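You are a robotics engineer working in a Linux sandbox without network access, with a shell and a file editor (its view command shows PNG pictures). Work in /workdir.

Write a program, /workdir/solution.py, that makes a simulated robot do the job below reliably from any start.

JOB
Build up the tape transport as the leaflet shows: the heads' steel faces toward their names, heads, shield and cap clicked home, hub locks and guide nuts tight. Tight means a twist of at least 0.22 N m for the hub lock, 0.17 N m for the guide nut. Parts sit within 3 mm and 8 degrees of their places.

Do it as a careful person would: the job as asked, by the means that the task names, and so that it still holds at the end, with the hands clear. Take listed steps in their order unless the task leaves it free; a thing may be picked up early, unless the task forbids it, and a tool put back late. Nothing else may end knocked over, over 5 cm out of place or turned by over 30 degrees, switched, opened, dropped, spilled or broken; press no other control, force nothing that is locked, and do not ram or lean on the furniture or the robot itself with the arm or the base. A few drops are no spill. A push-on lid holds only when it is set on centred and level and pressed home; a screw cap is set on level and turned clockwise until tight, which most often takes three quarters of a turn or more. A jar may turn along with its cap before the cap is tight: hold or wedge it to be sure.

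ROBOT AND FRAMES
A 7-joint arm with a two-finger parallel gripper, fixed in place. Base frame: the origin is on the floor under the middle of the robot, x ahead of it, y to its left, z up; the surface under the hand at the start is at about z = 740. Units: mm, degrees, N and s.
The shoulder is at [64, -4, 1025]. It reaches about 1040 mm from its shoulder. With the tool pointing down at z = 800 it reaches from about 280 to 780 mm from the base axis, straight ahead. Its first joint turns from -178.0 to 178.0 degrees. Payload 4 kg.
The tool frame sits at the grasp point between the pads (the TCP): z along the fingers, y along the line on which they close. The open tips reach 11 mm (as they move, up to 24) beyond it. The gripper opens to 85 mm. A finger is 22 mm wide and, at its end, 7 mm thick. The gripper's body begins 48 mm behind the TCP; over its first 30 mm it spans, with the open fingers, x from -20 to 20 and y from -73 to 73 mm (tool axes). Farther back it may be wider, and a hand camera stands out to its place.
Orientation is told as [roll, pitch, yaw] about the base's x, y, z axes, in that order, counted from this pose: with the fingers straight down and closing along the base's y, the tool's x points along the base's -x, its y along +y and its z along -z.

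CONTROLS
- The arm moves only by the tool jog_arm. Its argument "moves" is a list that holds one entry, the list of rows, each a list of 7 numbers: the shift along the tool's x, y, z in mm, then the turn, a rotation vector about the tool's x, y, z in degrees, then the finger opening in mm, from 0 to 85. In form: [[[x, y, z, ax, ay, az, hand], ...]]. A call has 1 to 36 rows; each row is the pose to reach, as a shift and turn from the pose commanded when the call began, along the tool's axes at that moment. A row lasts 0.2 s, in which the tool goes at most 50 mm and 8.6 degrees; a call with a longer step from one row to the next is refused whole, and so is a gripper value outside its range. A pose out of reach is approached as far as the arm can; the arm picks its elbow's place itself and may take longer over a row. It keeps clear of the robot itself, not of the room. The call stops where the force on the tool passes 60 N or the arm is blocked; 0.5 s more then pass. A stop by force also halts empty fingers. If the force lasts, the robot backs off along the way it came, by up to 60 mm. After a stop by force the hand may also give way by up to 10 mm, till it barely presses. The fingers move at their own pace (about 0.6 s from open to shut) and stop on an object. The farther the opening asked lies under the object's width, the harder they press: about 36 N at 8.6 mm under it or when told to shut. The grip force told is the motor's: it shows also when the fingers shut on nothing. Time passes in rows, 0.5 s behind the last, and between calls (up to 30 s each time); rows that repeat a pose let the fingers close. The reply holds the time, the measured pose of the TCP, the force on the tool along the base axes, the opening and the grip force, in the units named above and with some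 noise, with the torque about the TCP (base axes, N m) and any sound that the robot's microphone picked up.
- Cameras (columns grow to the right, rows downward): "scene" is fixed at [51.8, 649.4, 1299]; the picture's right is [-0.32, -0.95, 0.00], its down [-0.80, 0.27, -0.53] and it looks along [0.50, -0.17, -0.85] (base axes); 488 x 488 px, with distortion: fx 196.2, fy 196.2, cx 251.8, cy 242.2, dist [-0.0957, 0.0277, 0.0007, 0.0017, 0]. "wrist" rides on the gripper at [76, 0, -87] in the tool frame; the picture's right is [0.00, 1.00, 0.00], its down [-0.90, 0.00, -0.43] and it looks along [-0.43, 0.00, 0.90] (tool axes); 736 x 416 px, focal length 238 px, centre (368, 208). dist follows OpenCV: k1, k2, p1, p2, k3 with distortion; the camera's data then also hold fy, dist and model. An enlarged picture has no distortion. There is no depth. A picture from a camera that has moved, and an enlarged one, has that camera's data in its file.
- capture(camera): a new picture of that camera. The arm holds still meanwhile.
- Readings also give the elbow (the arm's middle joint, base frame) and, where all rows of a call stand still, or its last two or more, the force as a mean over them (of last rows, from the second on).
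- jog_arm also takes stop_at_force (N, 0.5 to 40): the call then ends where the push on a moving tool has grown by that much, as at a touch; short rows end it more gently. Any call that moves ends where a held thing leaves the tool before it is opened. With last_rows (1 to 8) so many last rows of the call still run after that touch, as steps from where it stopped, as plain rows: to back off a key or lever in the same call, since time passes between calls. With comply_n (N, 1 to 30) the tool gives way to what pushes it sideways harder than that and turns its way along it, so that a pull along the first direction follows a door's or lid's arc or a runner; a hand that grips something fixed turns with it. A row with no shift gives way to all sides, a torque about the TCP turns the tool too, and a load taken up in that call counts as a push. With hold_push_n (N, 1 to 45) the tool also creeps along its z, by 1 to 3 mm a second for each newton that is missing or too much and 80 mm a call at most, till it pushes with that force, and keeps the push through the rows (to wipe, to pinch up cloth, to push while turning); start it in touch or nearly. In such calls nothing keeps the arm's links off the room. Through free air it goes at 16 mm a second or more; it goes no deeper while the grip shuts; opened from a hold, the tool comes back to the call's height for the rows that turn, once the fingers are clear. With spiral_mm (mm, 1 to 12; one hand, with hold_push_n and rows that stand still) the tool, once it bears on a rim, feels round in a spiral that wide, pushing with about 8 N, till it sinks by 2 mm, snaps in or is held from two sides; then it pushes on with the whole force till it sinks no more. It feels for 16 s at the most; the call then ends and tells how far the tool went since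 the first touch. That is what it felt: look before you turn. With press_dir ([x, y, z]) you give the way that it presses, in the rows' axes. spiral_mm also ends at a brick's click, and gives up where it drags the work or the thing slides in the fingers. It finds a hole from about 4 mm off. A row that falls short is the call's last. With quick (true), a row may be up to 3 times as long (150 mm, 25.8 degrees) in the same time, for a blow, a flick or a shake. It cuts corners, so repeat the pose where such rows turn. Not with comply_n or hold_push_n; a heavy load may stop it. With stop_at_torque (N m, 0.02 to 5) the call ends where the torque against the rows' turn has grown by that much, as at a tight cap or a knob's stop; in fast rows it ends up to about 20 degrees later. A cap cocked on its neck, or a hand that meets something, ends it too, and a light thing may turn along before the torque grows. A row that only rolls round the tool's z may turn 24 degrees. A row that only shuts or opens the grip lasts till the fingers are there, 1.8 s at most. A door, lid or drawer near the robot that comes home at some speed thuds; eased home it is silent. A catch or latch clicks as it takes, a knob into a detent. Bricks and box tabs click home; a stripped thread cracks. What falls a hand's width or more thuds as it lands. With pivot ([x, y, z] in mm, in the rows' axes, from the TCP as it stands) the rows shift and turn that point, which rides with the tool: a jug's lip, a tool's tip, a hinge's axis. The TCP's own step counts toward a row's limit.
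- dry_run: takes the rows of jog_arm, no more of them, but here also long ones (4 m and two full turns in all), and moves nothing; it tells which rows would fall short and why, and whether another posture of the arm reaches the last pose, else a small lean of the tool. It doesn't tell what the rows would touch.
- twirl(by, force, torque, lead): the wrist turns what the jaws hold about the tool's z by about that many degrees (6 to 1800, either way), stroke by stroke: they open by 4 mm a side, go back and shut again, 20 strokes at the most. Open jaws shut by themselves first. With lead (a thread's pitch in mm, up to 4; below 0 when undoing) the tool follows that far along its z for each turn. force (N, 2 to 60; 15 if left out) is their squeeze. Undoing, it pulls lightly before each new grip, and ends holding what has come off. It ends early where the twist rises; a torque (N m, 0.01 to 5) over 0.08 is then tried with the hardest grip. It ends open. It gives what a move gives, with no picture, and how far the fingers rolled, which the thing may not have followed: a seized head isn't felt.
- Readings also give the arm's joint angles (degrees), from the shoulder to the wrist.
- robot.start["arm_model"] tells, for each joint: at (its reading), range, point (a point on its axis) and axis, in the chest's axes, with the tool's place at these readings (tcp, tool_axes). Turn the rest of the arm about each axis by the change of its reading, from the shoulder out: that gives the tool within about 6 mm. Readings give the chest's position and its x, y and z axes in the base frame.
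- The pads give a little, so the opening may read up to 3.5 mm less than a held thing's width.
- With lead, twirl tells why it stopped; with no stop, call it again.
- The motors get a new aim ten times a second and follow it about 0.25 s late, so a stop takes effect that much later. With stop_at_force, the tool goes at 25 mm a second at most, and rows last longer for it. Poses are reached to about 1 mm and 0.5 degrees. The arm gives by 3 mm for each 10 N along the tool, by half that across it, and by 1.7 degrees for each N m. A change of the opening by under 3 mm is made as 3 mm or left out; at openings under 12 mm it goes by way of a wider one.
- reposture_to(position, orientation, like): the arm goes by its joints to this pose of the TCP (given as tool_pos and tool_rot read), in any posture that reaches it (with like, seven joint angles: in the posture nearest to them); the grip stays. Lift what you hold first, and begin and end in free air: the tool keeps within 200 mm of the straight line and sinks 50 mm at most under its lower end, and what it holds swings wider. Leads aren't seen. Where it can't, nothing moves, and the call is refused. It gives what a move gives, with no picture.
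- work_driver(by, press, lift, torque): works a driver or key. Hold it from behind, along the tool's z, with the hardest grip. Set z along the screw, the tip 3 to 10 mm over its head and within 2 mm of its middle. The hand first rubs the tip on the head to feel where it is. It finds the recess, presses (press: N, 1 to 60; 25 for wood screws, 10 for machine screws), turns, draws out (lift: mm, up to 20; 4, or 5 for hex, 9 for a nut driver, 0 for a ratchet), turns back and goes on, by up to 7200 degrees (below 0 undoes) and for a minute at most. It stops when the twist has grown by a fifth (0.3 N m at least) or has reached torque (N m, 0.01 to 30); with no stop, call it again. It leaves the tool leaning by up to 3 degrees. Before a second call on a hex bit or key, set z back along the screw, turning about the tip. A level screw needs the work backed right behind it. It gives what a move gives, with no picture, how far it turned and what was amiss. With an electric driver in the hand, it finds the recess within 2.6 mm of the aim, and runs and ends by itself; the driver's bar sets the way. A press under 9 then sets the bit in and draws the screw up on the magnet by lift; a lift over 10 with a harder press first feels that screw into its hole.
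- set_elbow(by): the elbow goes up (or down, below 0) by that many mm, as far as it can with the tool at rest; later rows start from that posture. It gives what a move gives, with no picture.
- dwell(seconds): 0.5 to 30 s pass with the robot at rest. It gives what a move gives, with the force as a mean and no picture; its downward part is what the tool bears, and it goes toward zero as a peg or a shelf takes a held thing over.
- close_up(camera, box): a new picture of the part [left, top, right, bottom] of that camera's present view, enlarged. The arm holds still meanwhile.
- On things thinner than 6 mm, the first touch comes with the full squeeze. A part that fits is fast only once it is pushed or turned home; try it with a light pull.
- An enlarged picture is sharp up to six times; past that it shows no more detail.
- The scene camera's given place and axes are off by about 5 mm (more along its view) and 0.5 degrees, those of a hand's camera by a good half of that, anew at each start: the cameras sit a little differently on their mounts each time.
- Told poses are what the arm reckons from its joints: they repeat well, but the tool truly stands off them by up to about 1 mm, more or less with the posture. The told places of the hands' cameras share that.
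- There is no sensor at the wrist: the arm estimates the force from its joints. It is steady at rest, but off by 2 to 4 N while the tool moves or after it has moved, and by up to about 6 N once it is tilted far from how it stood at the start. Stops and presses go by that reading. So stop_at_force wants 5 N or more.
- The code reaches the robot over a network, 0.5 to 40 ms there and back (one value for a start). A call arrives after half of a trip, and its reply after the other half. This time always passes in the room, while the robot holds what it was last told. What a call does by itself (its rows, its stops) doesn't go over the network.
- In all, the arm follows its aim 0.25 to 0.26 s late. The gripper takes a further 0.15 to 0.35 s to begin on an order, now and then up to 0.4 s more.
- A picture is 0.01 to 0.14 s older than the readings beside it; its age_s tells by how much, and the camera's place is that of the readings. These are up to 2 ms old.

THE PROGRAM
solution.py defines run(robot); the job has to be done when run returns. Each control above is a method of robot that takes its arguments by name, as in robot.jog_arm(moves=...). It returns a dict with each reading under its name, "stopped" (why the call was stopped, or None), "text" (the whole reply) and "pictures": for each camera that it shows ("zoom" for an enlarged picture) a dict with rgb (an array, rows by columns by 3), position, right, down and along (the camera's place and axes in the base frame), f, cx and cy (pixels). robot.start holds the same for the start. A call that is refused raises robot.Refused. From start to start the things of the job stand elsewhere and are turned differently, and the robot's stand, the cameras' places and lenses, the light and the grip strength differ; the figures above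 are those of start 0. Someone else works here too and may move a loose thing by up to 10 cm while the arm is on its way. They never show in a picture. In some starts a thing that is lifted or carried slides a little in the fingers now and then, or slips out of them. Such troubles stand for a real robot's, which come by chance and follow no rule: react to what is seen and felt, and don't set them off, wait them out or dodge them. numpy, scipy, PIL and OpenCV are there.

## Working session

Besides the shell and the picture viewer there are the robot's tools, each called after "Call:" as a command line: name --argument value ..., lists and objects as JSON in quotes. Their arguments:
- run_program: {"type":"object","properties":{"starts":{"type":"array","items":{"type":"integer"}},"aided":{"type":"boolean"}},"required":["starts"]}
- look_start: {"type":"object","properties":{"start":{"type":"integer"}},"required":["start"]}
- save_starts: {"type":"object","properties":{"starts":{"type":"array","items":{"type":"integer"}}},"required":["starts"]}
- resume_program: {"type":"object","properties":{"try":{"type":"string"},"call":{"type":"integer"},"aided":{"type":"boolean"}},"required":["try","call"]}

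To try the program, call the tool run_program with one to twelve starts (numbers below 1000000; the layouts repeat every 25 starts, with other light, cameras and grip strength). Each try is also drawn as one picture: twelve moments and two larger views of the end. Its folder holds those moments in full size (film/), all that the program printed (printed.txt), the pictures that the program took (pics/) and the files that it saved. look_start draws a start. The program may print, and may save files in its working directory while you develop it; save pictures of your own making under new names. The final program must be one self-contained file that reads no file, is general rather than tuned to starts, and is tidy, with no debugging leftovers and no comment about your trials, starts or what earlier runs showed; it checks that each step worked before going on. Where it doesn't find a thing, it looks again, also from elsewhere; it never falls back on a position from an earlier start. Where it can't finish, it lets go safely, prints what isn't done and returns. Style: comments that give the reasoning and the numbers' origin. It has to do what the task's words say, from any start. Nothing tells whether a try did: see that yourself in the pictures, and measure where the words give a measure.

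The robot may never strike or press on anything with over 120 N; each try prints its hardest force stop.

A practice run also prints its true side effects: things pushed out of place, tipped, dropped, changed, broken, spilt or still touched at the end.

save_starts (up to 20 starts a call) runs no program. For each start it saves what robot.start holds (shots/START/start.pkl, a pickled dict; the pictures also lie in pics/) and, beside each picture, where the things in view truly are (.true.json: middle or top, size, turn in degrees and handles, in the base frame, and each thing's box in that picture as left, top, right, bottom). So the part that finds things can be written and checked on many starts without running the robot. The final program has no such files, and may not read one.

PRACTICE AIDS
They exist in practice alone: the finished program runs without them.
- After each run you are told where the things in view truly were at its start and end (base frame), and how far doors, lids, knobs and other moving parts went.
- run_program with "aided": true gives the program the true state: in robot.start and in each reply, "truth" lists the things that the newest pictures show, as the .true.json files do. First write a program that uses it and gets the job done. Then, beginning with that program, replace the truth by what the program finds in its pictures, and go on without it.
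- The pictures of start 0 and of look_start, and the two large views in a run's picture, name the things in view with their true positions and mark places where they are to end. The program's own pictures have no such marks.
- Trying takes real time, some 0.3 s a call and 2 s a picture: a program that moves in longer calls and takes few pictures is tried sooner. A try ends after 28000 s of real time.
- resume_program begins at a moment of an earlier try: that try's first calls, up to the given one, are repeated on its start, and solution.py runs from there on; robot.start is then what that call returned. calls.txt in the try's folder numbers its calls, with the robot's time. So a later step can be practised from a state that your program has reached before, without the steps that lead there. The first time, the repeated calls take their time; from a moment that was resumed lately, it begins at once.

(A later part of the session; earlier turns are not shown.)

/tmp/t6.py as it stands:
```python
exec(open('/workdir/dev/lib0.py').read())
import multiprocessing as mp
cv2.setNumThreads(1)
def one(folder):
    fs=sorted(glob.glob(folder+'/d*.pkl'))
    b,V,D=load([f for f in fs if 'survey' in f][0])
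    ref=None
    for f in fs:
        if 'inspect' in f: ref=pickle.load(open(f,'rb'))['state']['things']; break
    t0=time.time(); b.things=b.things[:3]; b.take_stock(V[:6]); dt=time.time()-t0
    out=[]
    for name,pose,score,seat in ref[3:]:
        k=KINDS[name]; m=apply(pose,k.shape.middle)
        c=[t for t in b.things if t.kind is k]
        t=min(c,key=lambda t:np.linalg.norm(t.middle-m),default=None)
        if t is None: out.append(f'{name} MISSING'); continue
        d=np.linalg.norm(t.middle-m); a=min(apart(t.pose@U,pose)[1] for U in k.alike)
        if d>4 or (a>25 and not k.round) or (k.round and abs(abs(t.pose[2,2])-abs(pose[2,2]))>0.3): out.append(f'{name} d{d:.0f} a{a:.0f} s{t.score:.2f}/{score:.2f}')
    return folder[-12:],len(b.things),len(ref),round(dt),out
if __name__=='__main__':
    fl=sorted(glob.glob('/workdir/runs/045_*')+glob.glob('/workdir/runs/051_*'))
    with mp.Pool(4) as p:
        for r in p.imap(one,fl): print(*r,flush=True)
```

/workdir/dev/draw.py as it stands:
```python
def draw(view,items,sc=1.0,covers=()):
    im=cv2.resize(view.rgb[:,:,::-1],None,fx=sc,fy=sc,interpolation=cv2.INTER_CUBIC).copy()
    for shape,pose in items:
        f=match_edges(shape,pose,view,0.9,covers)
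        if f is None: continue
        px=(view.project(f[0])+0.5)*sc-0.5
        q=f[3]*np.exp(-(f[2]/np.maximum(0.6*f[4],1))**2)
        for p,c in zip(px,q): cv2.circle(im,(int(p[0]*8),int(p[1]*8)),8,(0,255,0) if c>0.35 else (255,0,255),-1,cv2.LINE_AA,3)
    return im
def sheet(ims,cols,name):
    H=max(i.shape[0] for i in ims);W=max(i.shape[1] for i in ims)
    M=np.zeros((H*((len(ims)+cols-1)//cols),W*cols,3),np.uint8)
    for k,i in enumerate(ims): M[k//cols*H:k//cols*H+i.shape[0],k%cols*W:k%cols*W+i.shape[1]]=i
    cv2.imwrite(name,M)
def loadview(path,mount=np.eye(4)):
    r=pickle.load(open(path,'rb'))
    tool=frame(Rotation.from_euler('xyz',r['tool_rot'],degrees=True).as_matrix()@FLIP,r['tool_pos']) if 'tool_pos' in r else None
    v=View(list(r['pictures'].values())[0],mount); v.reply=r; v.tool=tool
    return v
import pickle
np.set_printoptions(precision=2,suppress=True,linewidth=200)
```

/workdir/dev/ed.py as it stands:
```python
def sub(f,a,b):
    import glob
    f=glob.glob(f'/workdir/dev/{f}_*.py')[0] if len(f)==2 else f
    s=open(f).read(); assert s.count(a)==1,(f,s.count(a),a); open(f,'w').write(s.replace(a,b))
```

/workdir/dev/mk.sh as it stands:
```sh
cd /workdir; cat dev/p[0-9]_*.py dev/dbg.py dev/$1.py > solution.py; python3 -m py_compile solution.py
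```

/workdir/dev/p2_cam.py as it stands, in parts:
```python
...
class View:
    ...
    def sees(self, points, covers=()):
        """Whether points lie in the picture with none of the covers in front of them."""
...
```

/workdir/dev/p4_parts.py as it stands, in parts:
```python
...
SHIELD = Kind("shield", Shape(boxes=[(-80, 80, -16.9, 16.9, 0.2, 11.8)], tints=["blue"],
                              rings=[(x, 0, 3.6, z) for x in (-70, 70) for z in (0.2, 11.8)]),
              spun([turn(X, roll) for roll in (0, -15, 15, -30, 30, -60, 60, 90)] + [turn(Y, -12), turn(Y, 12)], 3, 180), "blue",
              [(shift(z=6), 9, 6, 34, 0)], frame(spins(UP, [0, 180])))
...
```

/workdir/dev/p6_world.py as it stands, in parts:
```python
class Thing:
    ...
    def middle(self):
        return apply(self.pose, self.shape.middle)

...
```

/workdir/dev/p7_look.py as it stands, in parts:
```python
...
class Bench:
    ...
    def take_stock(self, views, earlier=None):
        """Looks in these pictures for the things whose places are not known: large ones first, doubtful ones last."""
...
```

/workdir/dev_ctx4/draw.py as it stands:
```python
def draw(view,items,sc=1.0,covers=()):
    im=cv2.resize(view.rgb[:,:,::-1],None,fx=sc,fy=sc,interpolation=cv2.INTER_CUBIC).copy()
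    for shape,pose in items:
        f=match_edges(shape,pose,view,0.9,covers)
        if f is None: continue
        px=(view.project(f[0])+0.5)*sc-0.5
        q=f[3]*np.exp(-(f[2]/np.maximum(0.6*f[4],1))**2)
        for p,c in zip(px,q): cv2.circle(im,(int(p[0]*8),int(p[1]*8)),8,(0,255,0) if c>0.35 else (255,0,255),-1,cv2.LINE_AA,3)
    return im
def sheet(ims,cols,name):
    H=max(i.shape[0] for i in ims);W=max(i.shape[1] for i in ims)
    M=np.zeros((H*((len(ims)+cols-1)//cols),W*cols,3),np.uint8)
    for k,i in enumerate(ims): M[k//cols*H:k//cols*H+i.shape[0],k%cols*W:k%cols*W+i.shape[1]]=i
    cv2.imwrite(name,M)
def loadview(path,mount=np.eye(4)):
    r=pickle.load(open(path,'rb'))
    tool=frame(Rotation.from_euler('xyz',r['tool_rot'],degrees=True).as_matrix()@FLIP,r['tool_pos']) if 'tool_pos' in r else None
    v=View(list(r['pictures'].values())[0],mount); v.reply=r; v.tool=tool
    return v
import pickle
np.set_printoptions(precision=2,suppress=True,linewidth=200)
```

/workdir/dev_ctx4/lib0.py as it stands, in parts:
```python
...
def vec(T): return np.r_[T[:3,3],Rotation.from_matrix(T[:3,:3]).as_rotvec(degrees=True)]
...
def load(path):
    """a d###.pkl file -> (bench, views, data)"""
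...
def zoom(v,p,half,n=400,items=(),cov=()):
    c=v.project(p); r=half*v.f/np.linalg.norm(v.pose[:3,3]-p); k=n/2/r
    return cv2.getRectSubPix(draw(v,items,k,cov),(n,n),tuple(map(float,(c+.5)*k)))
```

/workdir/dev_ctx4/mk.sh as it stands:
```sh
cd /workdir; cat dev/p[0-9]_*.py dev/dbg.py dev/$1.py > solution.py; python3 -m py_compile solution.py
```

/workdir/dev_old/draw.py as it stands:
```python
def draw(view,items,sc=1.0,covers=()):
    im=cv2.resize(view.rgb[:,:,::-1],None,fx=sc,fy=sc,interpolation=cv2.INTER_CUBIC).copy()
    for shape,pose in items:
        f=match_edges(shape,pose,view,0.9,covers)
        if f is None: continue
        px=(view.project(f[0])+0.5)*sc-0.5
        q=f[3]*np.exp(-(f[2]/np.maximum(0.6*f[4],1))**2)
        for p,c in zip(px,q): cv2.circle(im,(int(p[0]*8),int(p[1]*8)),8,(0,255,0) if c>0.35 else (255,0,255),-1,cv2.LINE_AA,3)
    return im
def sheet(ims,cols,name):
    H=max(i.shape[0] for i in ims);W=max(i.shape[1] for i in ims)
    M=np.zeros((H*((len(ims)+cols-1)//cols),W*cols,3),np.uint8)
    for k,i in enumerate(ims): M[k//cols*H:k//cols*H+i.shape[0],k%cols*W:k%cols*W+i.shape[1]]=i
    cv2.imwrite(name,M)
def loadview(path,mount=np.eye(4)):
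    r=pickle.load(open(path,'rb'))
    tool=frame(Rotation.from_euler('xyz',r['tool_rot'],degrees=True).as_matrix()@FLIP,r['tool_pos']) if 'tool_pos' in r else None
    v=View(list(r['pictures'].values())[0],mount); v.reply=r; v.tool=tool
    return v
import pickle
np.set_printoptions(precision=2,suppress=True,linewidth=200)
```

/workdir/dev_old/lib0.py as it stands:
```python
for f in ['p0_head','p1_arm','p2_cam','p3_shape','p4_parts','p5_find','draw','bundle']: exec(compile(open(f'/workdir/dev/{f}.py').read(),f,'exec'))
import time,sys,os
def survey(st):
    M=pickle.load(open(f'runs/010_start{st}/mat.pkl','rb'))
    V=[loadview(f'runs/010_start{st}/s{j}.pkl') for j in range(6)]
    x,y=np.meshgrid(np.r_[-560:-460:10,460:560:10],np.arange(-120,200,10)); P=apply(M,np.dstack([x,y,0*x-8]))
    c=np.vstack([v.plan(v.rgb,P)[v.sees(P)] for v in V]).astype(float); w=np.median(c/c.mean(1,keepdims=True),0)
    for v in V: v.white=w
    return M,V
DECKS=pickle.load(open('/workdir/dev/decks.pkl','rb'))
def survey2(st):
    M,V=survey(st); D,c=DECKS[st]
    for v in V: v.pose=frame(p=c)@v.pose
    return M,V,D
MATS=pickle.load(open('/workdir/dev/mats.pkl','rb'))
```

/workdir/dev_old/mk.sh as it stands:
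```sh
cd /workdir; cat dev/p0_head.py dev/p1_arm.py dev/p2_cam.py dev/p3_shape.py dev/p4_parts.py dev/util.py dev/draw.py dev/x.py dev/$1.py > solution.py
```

```bash
cd /workdir; cat dev/p4_parts.py dev/p5_find.py
```

```text
# All sizes were measured with the wrist camera. Outlines lie a little inside the chamfered edges.
TABLE_TOP, MAT_TOP, DECK_TOP = 740.0, 748.0, 788.3
TABLE_FRONT = -200         # the table's near edge, from the middle of the mat

# The deck's frame lies on its top, x along the long side, the heads' names toward -y.
SPINDLES = [(-100, 66), (100, 66)]
GUIDES = [(-148, -50), (148, -50)]
SOCKETS = [(-52, -30), (-10, -30), (32, -30)]
SHIELD_POSTS = [(-80, -30), (60, -30)]
PIN = (82, -94)
SLOTS = [(-60, 0), (0, 0), (60, 0)]


class Kind:
    """A sort of thing: its shape and colour, the attitudes that the search tries, and how it is held.

    grips: (frame, half width, half height, thickness, cost) of each pair of faces that the pads may
    close on, along the frame's y; on a round part the pads touch along a line, which has no width.
    alike: the turns that leave it looking the same.
    """

    def __init__(self, name, shape, attitudes=(), tint=None, grips=(), alike=(np.eye(4),)):
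        self.name, self.shape, self.attitudes, self.tint = name, shape, np.array(attitudes), tint
        self.grips, self.alike = grips, np.array(alike)
        self.round = not len(shape.boxes)
        self.sure = 0.38 if shape.size > 35 else 0.58 if self.round else 0.48      # scores that look-alikes stay under


def leanings(tilts):
    """Rotations that lean the upright by these angles, in directions about 14 degrees apart."""
    return [turn(heading(way), tilt) for tilt in tilts
            for way in np.linspace(0, 360, max(1, round(26 * math.sin(math.radians(tilt)))), endpoint=False)]


def spun(rests, step, around=360):
    return [turn(UP, yaw) @ rest for rest in rests for yaw in np.arange(0, around, step)]


def turned(name, tint, steps, tilts, band, thickness, bores, pitch=1.5, blind=None):
    """A round part from its steps (radius, top), starting at z = 0; the pads hold it on a band (from, to).

    A `blind` bore ends at that height, where a groove runs round the part.
    """
    feet = [0] + [top for _, top in steps]
    rings = [(0, 0, r, 0) for r in bores] + [(0, 0, steps[0][0], blind) if blind else (0, 0, r, feet[-1]) for r in bores]
    shape = Shape([(0, 0, r, foot, top) for (r, top), foot in zip(steps, feet)], tints=[tint] * len(steps),
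                  rings=rings, pitch=pitch, least=12 if blind else 3)
    alike = frame(spins(UP, np.arange(0, 360, 15)))
    if len(steps) == 1 and not blind:
        alike = [*alike, *(frame(turn(X, 180), feet[-1] * UP) @ alike)]
    grips = [(shift(z=np.mean(band)), 0, np.ptp(band) / 2, thickness, 0)]
    if len(steps) == 1:
        grips.append((frame(turn(X, 90), (0, 0, feet[-1] / 2)), 6, 6, feet[-1], 0))
    return Kind(name, shape, leanings(tilts), tint, grips, alike)


def head(name, tint):
    """A head's frame lies under its body, in the middle of the peg; the steel face looks along -y.

    That face mirrors the mat and shows no clear edges, so it is mostly the peg that tells the attitude,
    and a grip from face to back is best: it settles what the camera measures least well.
    """
    shape = Shape(boxes=[(-9.7, 9.7, -6.9, 10.7, 0.3, 21.6), (-5.6, 5.6, -3.15, 3.15, -6.8, 0.3)],
                  curves=[[heading(a) * (9.8, -5.8, 0) + (0, -7, z) for a in range(12, 180, 12)] for z in (0.3, 21.6)],
                  plain=[(-8.4, 8.4, -10.2, -6.9, 0.5, 21.4), (-4.5, 4.5, -12.6, -10.2, 0.5, 21.4)],
                  tints=[tint, "brass"], pitch=1.8, least=10)
    rests = [turn(axis, 90) for axis in (X, -X, Y, -Y)] + [turn(X, 180), np.eye(3)]
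    tipped = [turn(heading(way), tilt) @ rest for rest in rests for tilt, step in ((18, 90), (36, 90))
              for way in range(0, 360, step)] + [turn(heading(way), 26) @ rest for rest in rests for way in range(45, 360, 90)]
    grips = [(frame(turn(UP, yaw), (0, -1, 11)), 4, 11, 24, 0) for yaw in (0, 180)]
    grips += [(frame(turn(UP, yaw), (0, 1, 11)), 8, 11, 20, 1.5) for yaw in (90, 270)]
    grips += [(frame(turn(X, roll), (0, 0, 7.4)), 6, 4, 29, 0) for roll in (90, 270)]
    return Kind(name, shape, spun(rests, 10) + spun(tipped, 20), tint, grips)


DECK = Kind("deck", Shape(
    rounds=[(*p, *size) for p in SPINDLES for size in ((10.3, 0, 3), (3.9, 3, 51.2))]
    + [(*p, *size) for p in GUIDES for size in ((7.9, 0, 4), (2.9, 4, 47.3))]
    + [(*p, *size) for p in SHIELD_POSTS for size in ((5, 0, 35.4), (3, 35.4, 43.3))]
    + [(82, -68, 7.6, 0, 4), (82, -68, 3.9, 4, 27.5), (*PIN, 2.9, 5, 30.3)],
    boxes=[(-179.2, 179.2, -124.2, 124.2, -4, 0), (-68, 48, -44, -16, 0, 8), (29.7, 90.3, -101.3, -86.7, 0, 5)],
    plain=[(-179.2, 179.2, -124.2, 124.2, -40, -4)], rings=[(*p, 49.3, 0) for p in SPINDLES],
    panels=[(x - 6.55, x + 6.55, y - 4.15, y + 4.15, 8) for x, y in SOCKETS]
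    + [(x - 19.15, x + 19.15, -68.4, -56.1, 0) for x, _ in SOCKETS],
    tints=[None] * 15 + ["bright", "black"], pitch=3), spun([np.eye(3)], 3), "bright")
RACK = Kind("rack", Shape(boxes=[(-85, 85, -18, 18, 0, 10)], tints=["wood"],
                          panels=[(x - 6.6, x + 6.6, -4.15, 4.15, 10) for x, _ in SLOTS]), spun([np.eye(3)], 3, 180), "wood")
MAT = Kind("mat", Shape(boxes=[(-439.5, 439.5, -159.5, 159.5, -8, 0)], pitch=8))
LEAFLET = Kind("leaflet", Shape(boxes=[(-220, 220, -5, 300, -30, 7)], pitch=12))
LEAFLET_SLOPE = 62

ANY_TILT = (0, 13, 26, 39, 55, 72, 90)
REEL = turned("reel table", "steel", [(44.5, 6), (15.4, 20)], (0, 6, 12, 24, 36, 48, 61, 75), (6.5, 20), 32, [4.8], pitch=2)
ADAPTOR = turned("hub adaptor", "black", [(37.8, 8), (24.8, 30)], (0, 8, 16, 28, 40, 54, 70, 87, 104, 120), (10, 30), 50, [4.7], pitch=2)
LOCK = turned("hub lock", "orange", [(16, 16)], ANY_TILT, (2, 16), 32, [4.4])
FLANGE = turned("guide flange", "steel", [(15.6, 8)], ANY_TILT, (0, 8), 32, [3.9])
SLEEVE = turned("guide sleeve", "pale", [(10.4, 15.6)], ANY_TILT, (0.5, 15.6), 21, [3.5])
NUT = turned("guide nut", "brass", [(12.1, 13)], ANY_TILT, (1.5, 13), 24.5, [3.8])
ROLLER = turned("pinch roller", "black", [(18, 15.4)], ANY_TILT, (1, 15.4), 36, [3.5, 7.6])
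CAP = turned("cap", "red", [(10.8, 12.6)], ANY_TILT + (108, 125, 141, 160, 180), (0.5, 12.6), 22, [3.6], blind=10)
SHIELD = Kind("shield", Shape(boxes=[(-80, 80, -16.9, 16.9, 0.2, 11.8)], tints=["blue"],
                              rings=[(x, 0, 3.6, z) for x in (-70, 70) for z in (0.2, 11.8)]),
              spun([turn(X, roll) for roll in (0, -15, 15, -30, 30, -60, 60, 90)] + [turn(Y, -12), turn(Y, 12)], 3, 180), "blue",
              [(shift(z=6), 9, 6, 34, 0)], frame(spins(UP, [0, 180])))
HEADS = ERASE, RECORD, PLAY = head("erase head", "black"), head("record head", "red"), head("play head", "green")
STOCK = {RACK: 1, SHIELD: 1, REEL: 2, ADAPTOR: 2, ROLLER: 1, LOCK: 2, NUT: 2, SLEEVE: 2, FLANGE: 4, CAP: 1, RECORD: 1,
         PLAY: 1, ERASE: 1}


def reach_of(width):
    """How far the fingertips stand beyond the TCP; they swing on links of 57 mm."""
    return 24 - 57.15 * (0.996 - math.sqrt(1 - ((width / 2 - 5.2) / 57.15) ** 2))


def hand_boxes(width):
    """The two fingers from tip to knuckle, the palm, then with 5 mm to spare: body, camera, housings and wrist."""
    w, tip = width / 2, reach_of(width)
    finger = [(11, w, w + 7.5, tip - 14, tip), (11, w, w + 10, tip - 26, tip - 14), (11, w, w + 15, tip - 38, tip - 26),
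              (19.5, min(w, 12), w + 32, -78, tip - 38)]
    return [(-x, x, *sorted((s * y0, s * y1)), z0, z1) for x, y0, y1, z0, z1 in finger for s in (-1, 1)] + [
        (-20, 20, -40, 40, -78, -54), (-45, 45, -48, 48, -142, -74), (45, 109, -27, 27, -130, -74),
        (-80, 95, -53, 53, -200, -135), (-53, 53, -53, 53, -355, -200)]


@functools.lru_cache(None)
def hand_shape(width):
    return Shape(boxes=hand_boxes(width)[:10], pitch=40)


@functools.lru_cache(None)
def hand_points(width):
    """Points on the hand, tips first, close enough together that no post fits between them."""
    clouds = []
    for number, box in enumerate(hand_boxes(width)):
        step = 3.7 if number < 4 else 6.5 if number < 11 else 11
        axes = [np.linspace(low, high, math.ceil((high - low) / step) + 1) for low, high in np.reshape(box, (3, 2))]
        points = np.stack(np.meshgrid(*axes), -1).reshape(-1, 3)
        clouds.append(points[((points == box[0::2]) | (points == box[1::2])).any(1)])
    return np.vstack(clouds)


@functools.lru_cache(None)
def grasp_families(kind):
    """All ways to hold a part, as (thickness, tool poses in the part's frame, their costs), best first.

    Within a family the tool leans alike about the closing line, and differs in depth and side shift.
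    The more of the held faces lies well within the pads, the lower the cost.
    """
    families = []
    for (faces, half_width, half_height, thickness, cost), lean in itertools.product(kind.grips, np.arange(-180, 180, 7.5)):
        contact = apply(faces, [(x * half_width, 0, z * half_height) for x in (-1, 0, 1) for z in np.linspace(-0.95, 0.95, 20)])
        tip, fingers, found = reach_of(thickness), hand_points(round(thickness + 5))[:450], []
        for side, depth in itertools.product((0, -3.5, 3.5, -7, 7), np.arange(half_height - 1.6, -5, -1.25)):
            grasp = faces @ frame(turn(Y, lean) @ FLIP) @ shift(x=side, z=depth - tip)
            x, _, z = apply(inv(grasp), contact).T
            share = np.mean(ramp(np.abs(x), 10.5, 8) * ramp(tip - z, 0, 2.5))
            if share > 0.28 and kind.shape.distance(apply(grasp, fingers)).min() > 1.2:
                found.append((cost - 2 * math.log(share) + 0.04 * abs(side), grasp))
        if found:
            costs, grasps = zip(*sorted(found, key=lambda item: item[0]))
            families.append((thickness, np.array(grasps), costs))
    return families


class Seat:
    """Where a part goes on the deck or the rack, and how it is made fast there.

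    z is the height of its underside when it is home, mouth that at which it first meets its post
    or socket. A screwed part has a torque to reach and a thread's pitch.
    """

    def __init__(self, kind, xy, z, mouth, click=False, torque=0.0, pitch=0.0, base=DECK, yaw=0):
        self.kind, self.pose, self.mouth, self.base = kind, frame(turn(UP, yaw), (*xy, z)), mouth, base
        self.depth = mouth - z
        self.entry = 0.9 if click and kind in HEADS else 4        # sunk by that much, it has found its hole
        self.click, self.torque, self.pitch = click, torque, pitch


# The leaflet's steps in their order. The torques asked lie well over those needed (0.22 and 0.17 N m).
STEPS = [
    *(Seat(REEL, xy, 3, 52) for xy in SPINDLES),
    *(Seat(ADAPTOR, xy, 9, 52) for xy in SPINDLES),
    *(Seat(LOCK, xy, 39, 52, torque=0.34, pitch=1.25) for xy in SPINDLES),
    *(Seat(kind, xy, 8, 15, click=True) for kind, xy in zip(HEADS, SOCKETS)),
    Seat(SHIELD, np.mean(SHIELD_POSTS, 0), 35, 44, click=True),
    *(Seat(FLANGE, xy, 4, 48) for xy in GUIDES),
    *(Seat(SLEEVE, xy, 12, 48) for xy in GUIDES),
    *(Seat(FLANGE, xy, 28, 48) for xy in GUIDES),
    *(Seat(NUT, xy, 36, 48, torque=0.27, pitch=1.0) for xy in GUIDES),
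    Seat(ROLLER, PIN, 5, 31),
    Seat(CAP, PIN, 21, 31, click=True),
]


def level_grid(centre, cell, nx, ny=None):
    x, y = np.meshgrid(np.arange(-nx, nx + 1), np.arange(-(ny or nx), (ny or nx) + 1))
    return np.dstack([x, y, 0 * x]) * cell + centre


def edge_field(image):
    """The edges of an image as cosine and sine of twice their direction; faint ones count less."""
    light = np.log(image.astype(np.float32) + 20)
    gx, gy = (cv2.Sobel(light, cv2.CV_32F, *d) / 8 for d in ((1, 0), (0, 1)))
    a, b = (gy * gy - gx * gx).sum(2), -2 * (gx * gy).sum(2)
    return np.stack([a, b]) / (np.hypot(a, b) + 0.05 ** 2)


def bustle(field, radius):
    """How thickly edges of different directions lie round each place; one straight edge counts nothing."""
    a, b, busy = (blur(layer, radius) for layer in (*field, np.hypot(*field)))
    return busy - np.hypot(a, b)


def tint_weights(shape, seen):
    """Shares of the skin's patches in the colour score: a small patch of its own colour counts much."""
    solids = shape.skin[:, 7].astype(int)
    weights = {}
    for name in set(shape.tints) - {None}:
        area = seen * np.isin(solids, [i for i, tint in enumerate(shape.tints) if tint == name])
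        weights[name] = area / np.sqrt(area.sum(-1, keepdims=True) + 1e-6)
    total = sum(w.sum(-1, keepdims=True) for w in weights.values())
    return {name: w / (total + 1e-6) for name, w in weights.items()}


def guesses(kind, views, spot, span, covers, count):
    """The poses near a spot on the ground whose outline and colours match the pictures best.

    Each attitude of the model is laid over each picture at every shift; the pictures' scores
    are then added up for each place in space.
    """
    shape, R = kind.shape, kind.attitudes
    cell = max(shape.size / 28, 0.9)
    n, k = math.ceil(span / cell), math.ceil(1.5 * shape.size / cell)
    rise = -((shape.points - shape.middle) @ R[:, 2].T).min(0)
    middles = spot + rise[:, None] * UP
    centre = spot + rise.mean() * UP
    places = np.array(list(itertools.product(range(-n, n + 1), range(-n, n + 1), np.array([-6, -3, 0, 3, 6]) / cell)))
    margin = n + math.ceil(8 / cell)
    grid = level_grid(centre, cell, k + margin)
    total = np.zeros((len(R), len(places)), np.float32)
    for view in views:
        eye = view.pose[:3, 3]
        seen = view.sees(grid, covers).astype(np.float32)
        if seen[k:-k, k:-k].mean() < 0.3:
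            continue

        def flat(points):
            ray = np.einsum("nij,nkj->nki", R, points - shape.middle) + middles[:, None] - eye
            return (eye[:2] + ray[..., :2] * (centre[2] - eye[2]) / ray[..., 2:] - centre[:2]) / cell

        eyes = np.einsum("nij,ni->nj", R, eye - middles) + shape.middle
        points, directions, shown = shape.edges(eyes, every=2)
        at = flat(points)
        dx, dy = np.moveaxis(unit(flat(points + 0.1 * directions) - at), -1, 0)
        share = shown / (shown.sum(1, keepdims=True) + 1e-6)
        layers = [(blur(field * seen, 0.7), at, share * weight) for field, weight in
                  zip(edge_field(view.plan(view.rgb, grid)), (dx * dx - dy * dy, 2 * dx * dy))]
        at = flat(np.broadcast_to(shape.skin[:, :3], (len(R), len(shape.skin), 3)))
        layers += [(view.plan(view.tint(name), grid) * seen, at, 0.6 * weight)
                   for name, weight in tint_weights(shape, shape.faces(eyes)).items()]
        score = 0
        for image, at, weight in layers:
            rows, items = np.nonzero(weight)
            x, y = np.clip(np.rint(at[rows, items]).astype(int) + k, 0, 2 * k).T
            used, columns = np.unique(y * (2 * k + 1) + x, return_inverse=True)
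            windows = np.lib.stride_tricks.sliding_window_view(image, (2 * margin + 1,) * 2)[divmod(used, 2 * k + 1)]
            model = sparse.csr_matrix((weight[rows, items].astype(np.float32), (rows, columns)), (len(R), len(used)))
            score = score + model @ windows.reshape(len(used), (2 * margin + 1) ** 2).astype(np.float32)
        slant = (centre - eye)[:2] / (eye[2] - centre[2])
        x, y = np.clip(np.rint(places[:, :2] + places[:, 2:] * slant).astype(int) + margin, 0, 2 * margin).T
        total += score[:, y * (2 * margin + 1) + x]
    total -= 0.003 * cell * np.abs(places[:, 2])
    best, poses = total.argmax(1), []
    for i in np.argsort(-total.max(1)):
        pose = frame(R[i], middles[i] + places[best[i]] * cell - R[i] @ shape.middle)
        if all((angle(pose[:3, 2], other[:3, 2]) if kind.round else apart(pose, other)[1]) > 22 for other in poses):
            poses.append(pose)
            if len(poses) == count:
                break
    return poses


def spill(kind, pose, view):
    """How much of the thing's colour lies 4 mm outside its outline, where there should be none."""
    if kind.tint in ("steel", "pale", "green"):       # the table's and the mat's own colours
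        return 0.0
    middle = apply(pose, kind.shape.middle)
    centre, ways = view.project(middle), np.array([heading(a)[:2] for a in range(0, 360, 15)])
    support = ((view.project(apply(pose, kind.shape.points)) - centre) @ ways.T).max(0)
    support += 4 * view.f / np.linalg.norm(middle - view.pose[:3, 3])
    radii = (support / np.maximum(ways @ ways.T, 1e-3)).min(1)
    return sample(view.tint(kind.tint), (centre + radii[:, None] * ways)[None]).mean()


def judge(kind, pose, views, covers=()):
    """How well the pictures bear out a pose, from 0 to 1: its edges, and less so its colours."""
    shape = kind.shape
    edges = edge_support(shape, pose, views, covers, slack=max(0.7, shape.size / 120))
    points, fits, areas = apply(pose, shape.skin[:, :3]), [], []
    for view in views:
        seen = shape.faces(apply(inv(pose), view.pose[None, :3, 3]))[0] * view.sees(points, covers)
        pixels = view.project(points)[None]
        fit = sum(weight @ sample(view.tint(name), pixels)[0] for name, weight in tint_weights(shape, seen).items())
        fits.append(min(1.0, fit / 0.8) * ramp(spill(kind, pose, view), 0.8, 0.3))
        areas.append(seen.sum())
    return edges * (0.25 + 0.75 * np.average(fits, weights=areas)) if sum(areas) else 0.0


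def settle(shape, pose, views, covers=(), reach=None):
    """Fits a guess. One picture alone hardly tells the height, which is then kept as it is."""
    reach = reach or max(2.0, shape.size / 22)
    middle = apply(pose, shape.middle)[None]
    spread = 2.0 if sum(view.sees(middle, covers)[0] for view in views) > 1 else 0.1
    return fit_pose(shape, pose, views, np.geomspace(reach, 0.7, 4), covers, (pose, np.eye(4), (9, 9, spread, 1, 1, 1)))


def identify(kind, views, spot, span, covers=()):
    """The three best poses of a thing near a spot on the ground, as (score, pose), best first."""
    views = [view for view in views if view.sees(level_grid(spot, kind.shape.size / 2, 1), covers).any()]
    poses = [settle(kind.shape, pose, views, covers) for pose in guesses(kind, views, spot, span, covers, 3)]
    return sorted(((judge(kind, pose, views, covers), pose) for pose in poses), key=lambda found: -found[0])


class Chart:
    """Pictures laid onto a level grid, to find the spots where a kind of thing may lie.

    `trust` weighs the scores of what is found at these spots.
    """

    CELL = 2.0

    def __init__(self, views, grid, allowed, trust):
        self.views, self.grid, self.trust = views, grid, trust
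        self.fields = [edge_field(view.plan(view.rgb, grid)) for view in views]
        self.seen, self.known = [view.sees(grid) & allowed for view in views], 0

    def likeness(self, number, seen, kind, radius):
        """Blobs of the thing's colour and size, with circles of its radius or with edges of all directions."""
        view, field = self.views[number], self.fields[number] * seen
        tint = view.plan(view.tint(kind.tint), self.grid) * seen
        inner = blur(tint, 0.6 * radius)
        blob = inner - blur(tint, 1.5 * radius) / (blur(seen, 1.5 * radius) + 0.01)
        if kind.round:
            x, y = np.meshgrid(*[np.arange(-math.ceil(radius) - 4, math.ceil(radius) + 5)] * 2)
            ring = np.exp(-((np.hypot(x, y) - radius) / 1.2) ** 2)
            ring = ring / ring.sum() * -np.exp(2j * np.arctan2(y, x))
            circle = cv2.filter2D(field[0], -1, ring.real) + cv2.filter2D(field[1], -1, ring.imag)
            return 0.5 * blob + circle * ramp(inner, 0, 0.5)
        return 0.5 * np.maximum(blob, 0) + 2 * bustle(field, radius) * ramp(inner, 0, 0.4) if kind in HEADS else blob

    def spots(self, kind, count, covers):
        """The likeliest spots that no known thing covers, best first."""
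        radius = (kind.shape.rounds[0, 2] if kind.round else 0.5 * kind.shape.size) / self.CELL
        score = np.zeros(self.grid.shape[:2], np.float32)
        for number, (view, seen) in enumerate(zip(self.views, self.seen)):
            seen[seen] = view.sees(self.grid[seen], covers[self.known:])
            seen = cv2.erode(seen.astype(np.float32), np.ones((3, 3)))
            score += blur(cv2.dilate(np.maximum(self.likeness(number, seen, kind, radius) * seen, 0) ** 2, np.ones((5, 5))), 2)
        self.known = len(covers)
        score /= np.maximum(blur(np.sum(self.seen, 0, np.float32), 3), 1)
        spots = []
        while len(spots) < count and score.max() > 0.06 ** 2:
            row, column = np.unravel_index(score.argmax(), score.shape)
            spots.append(self.grid[row, column])
            cv2.circle(score, (int(column), int(row)), int(1.3 * radius) + 5, 0, -1)
        return spots


class ChangeChart(Chart):
    """Compares pictures with earlier ones from the same places: this shows a part however it has fallen."""

    def __init__(self, views, earlier, grid, trust):
        super().__init__(views, grid, True, trust)
        self.changed = []
        for view, old, seen in zip(views, earlier, self.seen):
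            seen &= old.sees(grid)
            ratio = np.log((view.plan(view.rgb, grid) + np.float32(20)) / (old.plan(old.rgb, grid) + np.float32(20)))
            self.changed.append(ramp(np.linalg.norm(ratio - np.median(ratio[seen], 0), axis=2), 0.15, 0.4))

    def likeness(self, number, seen, kind, radius):
        """Changes with an outline in them; a place that a part has left shows the mat's edge at the most."""
        return bustle(self.fields[number] * self.changed[number] * seen, radius) * math.sqrt(radius)


def find_mat(view):
    """The mat in the scene picture, as (score, pose): a green oblong with no green around its two ends."""
    cell = 8.0
    x, y, _ = np.abs(np.moveaxis(level_grid(0, cell, 61, 26), -1, 0))
    inner = (x < MAT.shape.boxes[0, 1]) & (y < MAT.shape.boxes[0, 3])
    wings, border = inner & (x > 190), ~inner & (x > 190)        # the deck hides the middle
    kernel = (wings / wings.sum() - border / border.sum()).astype(np.float32)
    found = []
    for yaw in np.arange(-180, 0, 1.5):
        plane = frame(turn(UP, yaw), (0, 0, MAT_TOP))
        grid = apply(plane, level_grid(550 * Y, cell, 112, 68))
        image, seen = view.plan(view.rgb, grid), view.sees(grid)
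        lit = seen & (image.max(2) > 60)
        if lit.any():
            light = np.log(image.astype(np.float32) + 20)
            green = np.minimum(light[..., 1] - light[..., 0], light[..., 1] - light[..., 2])
            green = ramp(green - np.median(green[lit]), 0, 0.15) * seen
            score = cv2.filter2D(green, -1, kernel, borderType=cv2.BORDER_CONSTANT)
            found.append((score.max(), frame(plane[:3, :3], grid.reshape(-1, 3)[score.argmax()])))
    return max(found, key=lambda item: item[0], default=(0, None))


def find_leaflet(views, mat, covers):
    """The leaflet stands behind the mat; its foot is a bright edge as long as the sheet is wide."""
    cell, found = 2.0, []
    for yaw in np.arange(-30, 30.5, 1.0):
        plane = mat @ frame(turn(UP, yaw), (0, 280, TABLE_TOP - MAT_TOP))
        grid = apply(plane, level_grid(0, cell, 200, 65))
        behind = apply(inv(mat), grid)[..., 1] > MAT.shape.boxes[0, 3] + 10
        total = weight = 0
        for view in views:
            light = np.log(view.plan(view.rgb, grid).mean(2) + 20)
            seen = view.sees(grid, covers) & behind
            total += np.clip(np.roll(light, -2, 0) - np.roll(light, 2, 0), 0, 0.12) * seen
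            weight += seen
        score = cv2.blur(total / np.maximum(weight, 1), (round(420 / cell), 1))[2:-2]
        found.append((score.max(), frame(plane[:3, :3], grid[2:-2].reshape(-1, 3)[score.argmax()])))
    return max(found, key=lambda item: item[0])[1] @ frame(turn(X, LEAFLET_SLOPE))
```

```bash
cd /workdir; cat > /tmp/t7.py <<'EOF'
exec(open('/workdir/dev/lib0.py').read())
ims=[]
for folder in ('/workdir/runs/045_start18','/workdir/runs/051_start43'):
    fs=sorted(glob.glob(folder+'/d*.pkl'))
    b,V,D=load([f for f in fs if 'survey' in f][0])
    ref=[pickle.load(open(f,'rb'))['state']['things'] for f in fs if 'inspect' in f][0]
    rp=[p for n,p,s,_ in ref if n=='shield'][0]
    def DEBUG(tag,*a):
        if tag=='cand' and a[0] is SHIELD: print(a[1] and (round(a[1].score,2),vec(a[1].pose)),a[3])
    b.things=b.things[:3]; b.take_stock(V[:6]); t=[t for t in b.things if t.kind is SHIELD][0]
    print(vec(rp),vec(t.pose))
    for v in V[:6]:
        if v.sees(t.middle[None])[0]: ims.append(zoom(v,t.middle,110,360,[(t.shape,t.pose)]))
cv2.imwrite('/tmp/a.png',np.hstack(ims[:4]))
EOF
python3 /tmp/t7.py
```

```text
(np.float64(0.55), array([580.82, -14.41, 754.01,  13.25,  20.79, 113.51])) [573.35  10.12 756.  ]
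[583.44 -13.14 748.     0.     0.   115.16] [580.82 -14.41 754.01  13.25  20.79 113.51]
(np.float64(0.5), array([584.65, -12.12, 775.79, -14.32,  19.97, 114.89])) [574.03   9.8  756.  ]
[582.9  -13.82 750.92   6.38   9.94 114.31] [584.65 -12.12 775.79 -14.32  19.97 114.89]
```

View /tmp/a.png

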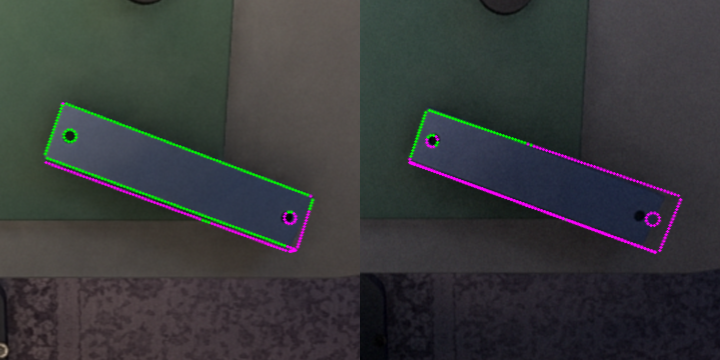

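```bash
cd /workdir; cat > /tmp/e.py <<'EOF'
exec(open('dev/ed.py').read())
sub('p5',"""    total -= 0.003 * cell * np.abs(places[:, 2])
""","""    total -= 0.003 * (cell * np.abs(places[:, 2]) + rise[:, None])       # in doubt, it lies low and on the ground
""")
EOF
python3 /tmp/e.py; python3 /tmp/t7.py; sed -i 's/mp.Pool(4)/mp.Pool(2)/' /tmp/t6.py; OMP_NUM_THREADS=1 OPENBLAS_NUM_THREADS=1 timeout 500 python3 /tmp/t6.py; sh dev/mk.sh e14
```

```text
(np.float64(0.78), array([583.44, -13.14, 748.  ,   0.  ,   0.  , 115.16])) [573.35  10.12 756.  ]
[583.44 -13.14 748.     0.     0.   115.16] [583.44 -13.14 748.     0.     0.   115.16]
(np.float64(0.59), array([584.35, -13.18, 748.  ,  -0.  ,  -0.  , 115.19])) [574.03   9.8  756.  ]
[582.9  -13.82 750.92   6.38   9.94 114.31] [584.35 -13.18 748.    -0.    -0.   115.19]
/045_start14 24 24 12 []
/045_start18 24 24 27 []
/045_start29 24 24 20 []
/045_start30 24 24 20 []
/045_start31 24 24 13 []
/045_start32 24 24 20 ['guide flange d5 a1 s0.87/0.88']
/045_start33 24 24 13 []
/045_start34 24 24 15 []
/045_start35 24 24 16 []
/045_start36 24 24 14 []
/045_start37 24 24 15 []
/045_start38 24 24 18 []
/051_start25 24 24 13 []
/051_start26 24 24 17 []
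/051_start27 24 24 18 []
/051_start28 24 24 17 []
/051_start30 24 24 17 []
/051_start33 24 24 13 []
/051_start39 24 24 21 []
/051_start40 24 24 18 []
/051_start41 24 24 29 ['play head d3 a90 s0.48/0.56']
/051_start42 24 24 16 ['guide flange d5 a6 s0.86/0.88']
/051_start43 24 24 25 ['guide sleeve d4 a20 s0.69/0.67']
/051_start44 24 24 20 []
```

Call:
run_program --starts '[45]'

```text
start 45: the program ran to its end; ended at 455 s after 210 calls; force stops 0; side effects: none; picture: runs/052_start45/film.png
truly, at the start (base frame, mm): transport deck middle [320.0, 390.0, 794.0], turned 52.0 degrees; reel table middle [221.0, 598.0, 758.0], turned 39.0 degrees; hub adaptor middle [81.0, 745.0, 763.0], turned -75.0 degrees; guide flange middle [157.0, 546.0, 752.0], turned -45.0 degrees; guide flange middle [27.0, 581.0, 752.0], turned 92.0 degrees; guide sleeve middle [-3.0, 635.0, 756.0], turned 115.0 degrees; reel table middle [553.0, 286.0, 758.0], turned -36.0 degrees; hub adaptor middle [648.0, 179.0, 763.0], turned -45.0 degrees; guide flange middle [489.0, 214.0, 752.0], turned -45.0 degrees; guide flange middle [563.0, 54.0, 752.0], turned -10.0 degrees; guide sleeve middle [633.0, 104.0, 756.0], turned -152.0 degrees; pinch roller middle [698.0, 51.0, 748.0], turned -18.0 degrees; hub lock middle [143.0, 665.0, 756.0], turned 132.0 degrees; guide nut middle [10.0, 681.0, 754.0], turned 176.0 degrees; hub lock middle [732.0, 195.0, 753.0], turned -34.0 degrees; guide nut middle [491.0, 156.0, 754.0], turned -140.0 degrees
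truly, at the end (base frame, mm): transport deck middle [320.0, 390.0, 794.0], turned 52.0 degrees; reel table middle [207.0, 352.0, 801.0], turned 13.0 degrees; hub adaptor middle [81.0, 745.0, 763.0], turned -75.0 degrees; guide flange middle [157.0, 546.0, 752.0], turned -45.0 degrees; guide flange middle [27.0, 581.0, 752.0], turned 92.0 degrees; guide sleeve middle [-3.0, 635.0, 756.0], turned 115.0 degrees; reel table middle [330.0, 510.0, 801.0], turned -9.0 degrees; hub adaptor middle [648.0, 179.0, 763.0], turned -45.0 degrees; guide flange middle [489.0, 214.0, 752.0], turned -45.0 degrees; guide flange middle [563.0, 54.0, 752.0], turned -10.0 degrees; guide sleeve middle [633.0, 104.0, 756.0], turned -152.0 degrees; pinch roller middle [698.0, 51.0, 748.0], turned -18.0 degrees; hub lock middle [143.0, 665.0, 756.0], turned 132.0 degrees; guide nut middle [10.0, 681.0, 754.0], turned 176.0 degrees; hub lock middle [732.0, 195.0, 753.0], turned -34.0 degrees; guide nut middle [491.0, 156.0, 754.0], turned -140.0 degrees
Setback: the reel table slipped out
Setback: the reel table is not on its seat
Setback: the reel table is not where it was
Setback: the reel table slipped out
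Setback: the reel table slipped out
Setback: the reel table slipped out
Setback: the reel table is not on its seat
Setback: the reel table is not where it was
Setback: the reel table slipped out
Setback: the reel table is not on its seat
Setback: the reel table is not where it was
All parts are fitted.
```

```bash
cd /workdir; for d in runs/045_*; do echo $d $(grep -h "^Setback" $d/printed.txt | sort | uniq -c | tr '\n' ';'); done; sh dev/mk.sh e13
```

```text
runs/045_start14
runs/045_start18 2 Setback: the hand was stopped on its way;
runs/045_start29 1 Setback: the hand was stopped on its way;
runs/045_start30 1 Setback: the record head is not on its seat;
runs/045_start31
runs/045_start32 2 Setback: the hand was stopped on its way;
runs/045_start33 1 Setback: the guide flange slipped out; 1 Setback: the guide sleeve did not lie right between the fingers; 1 Setback: the guide sleeve is not where it was; 1 Setback: the hand was stopped on its way; 1 Setback: the reel table is not on its seat; 2 Setback: the reel table is not where it was;
runs/045_start34 1 Setback: the hub lock has moved; 1 Setback: the hub lock is not where it was;
runs/045_start35 4 Setback: row 24 steps farther than a row can; nothing moved; 2 Setback: the hand was stopped on its way;
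runs/045_start36
runs/045_start37
runs/045_start38 1 Setback: the hub adaptor has moved; 1 Setback: the hub adaptor is not where it was;
```

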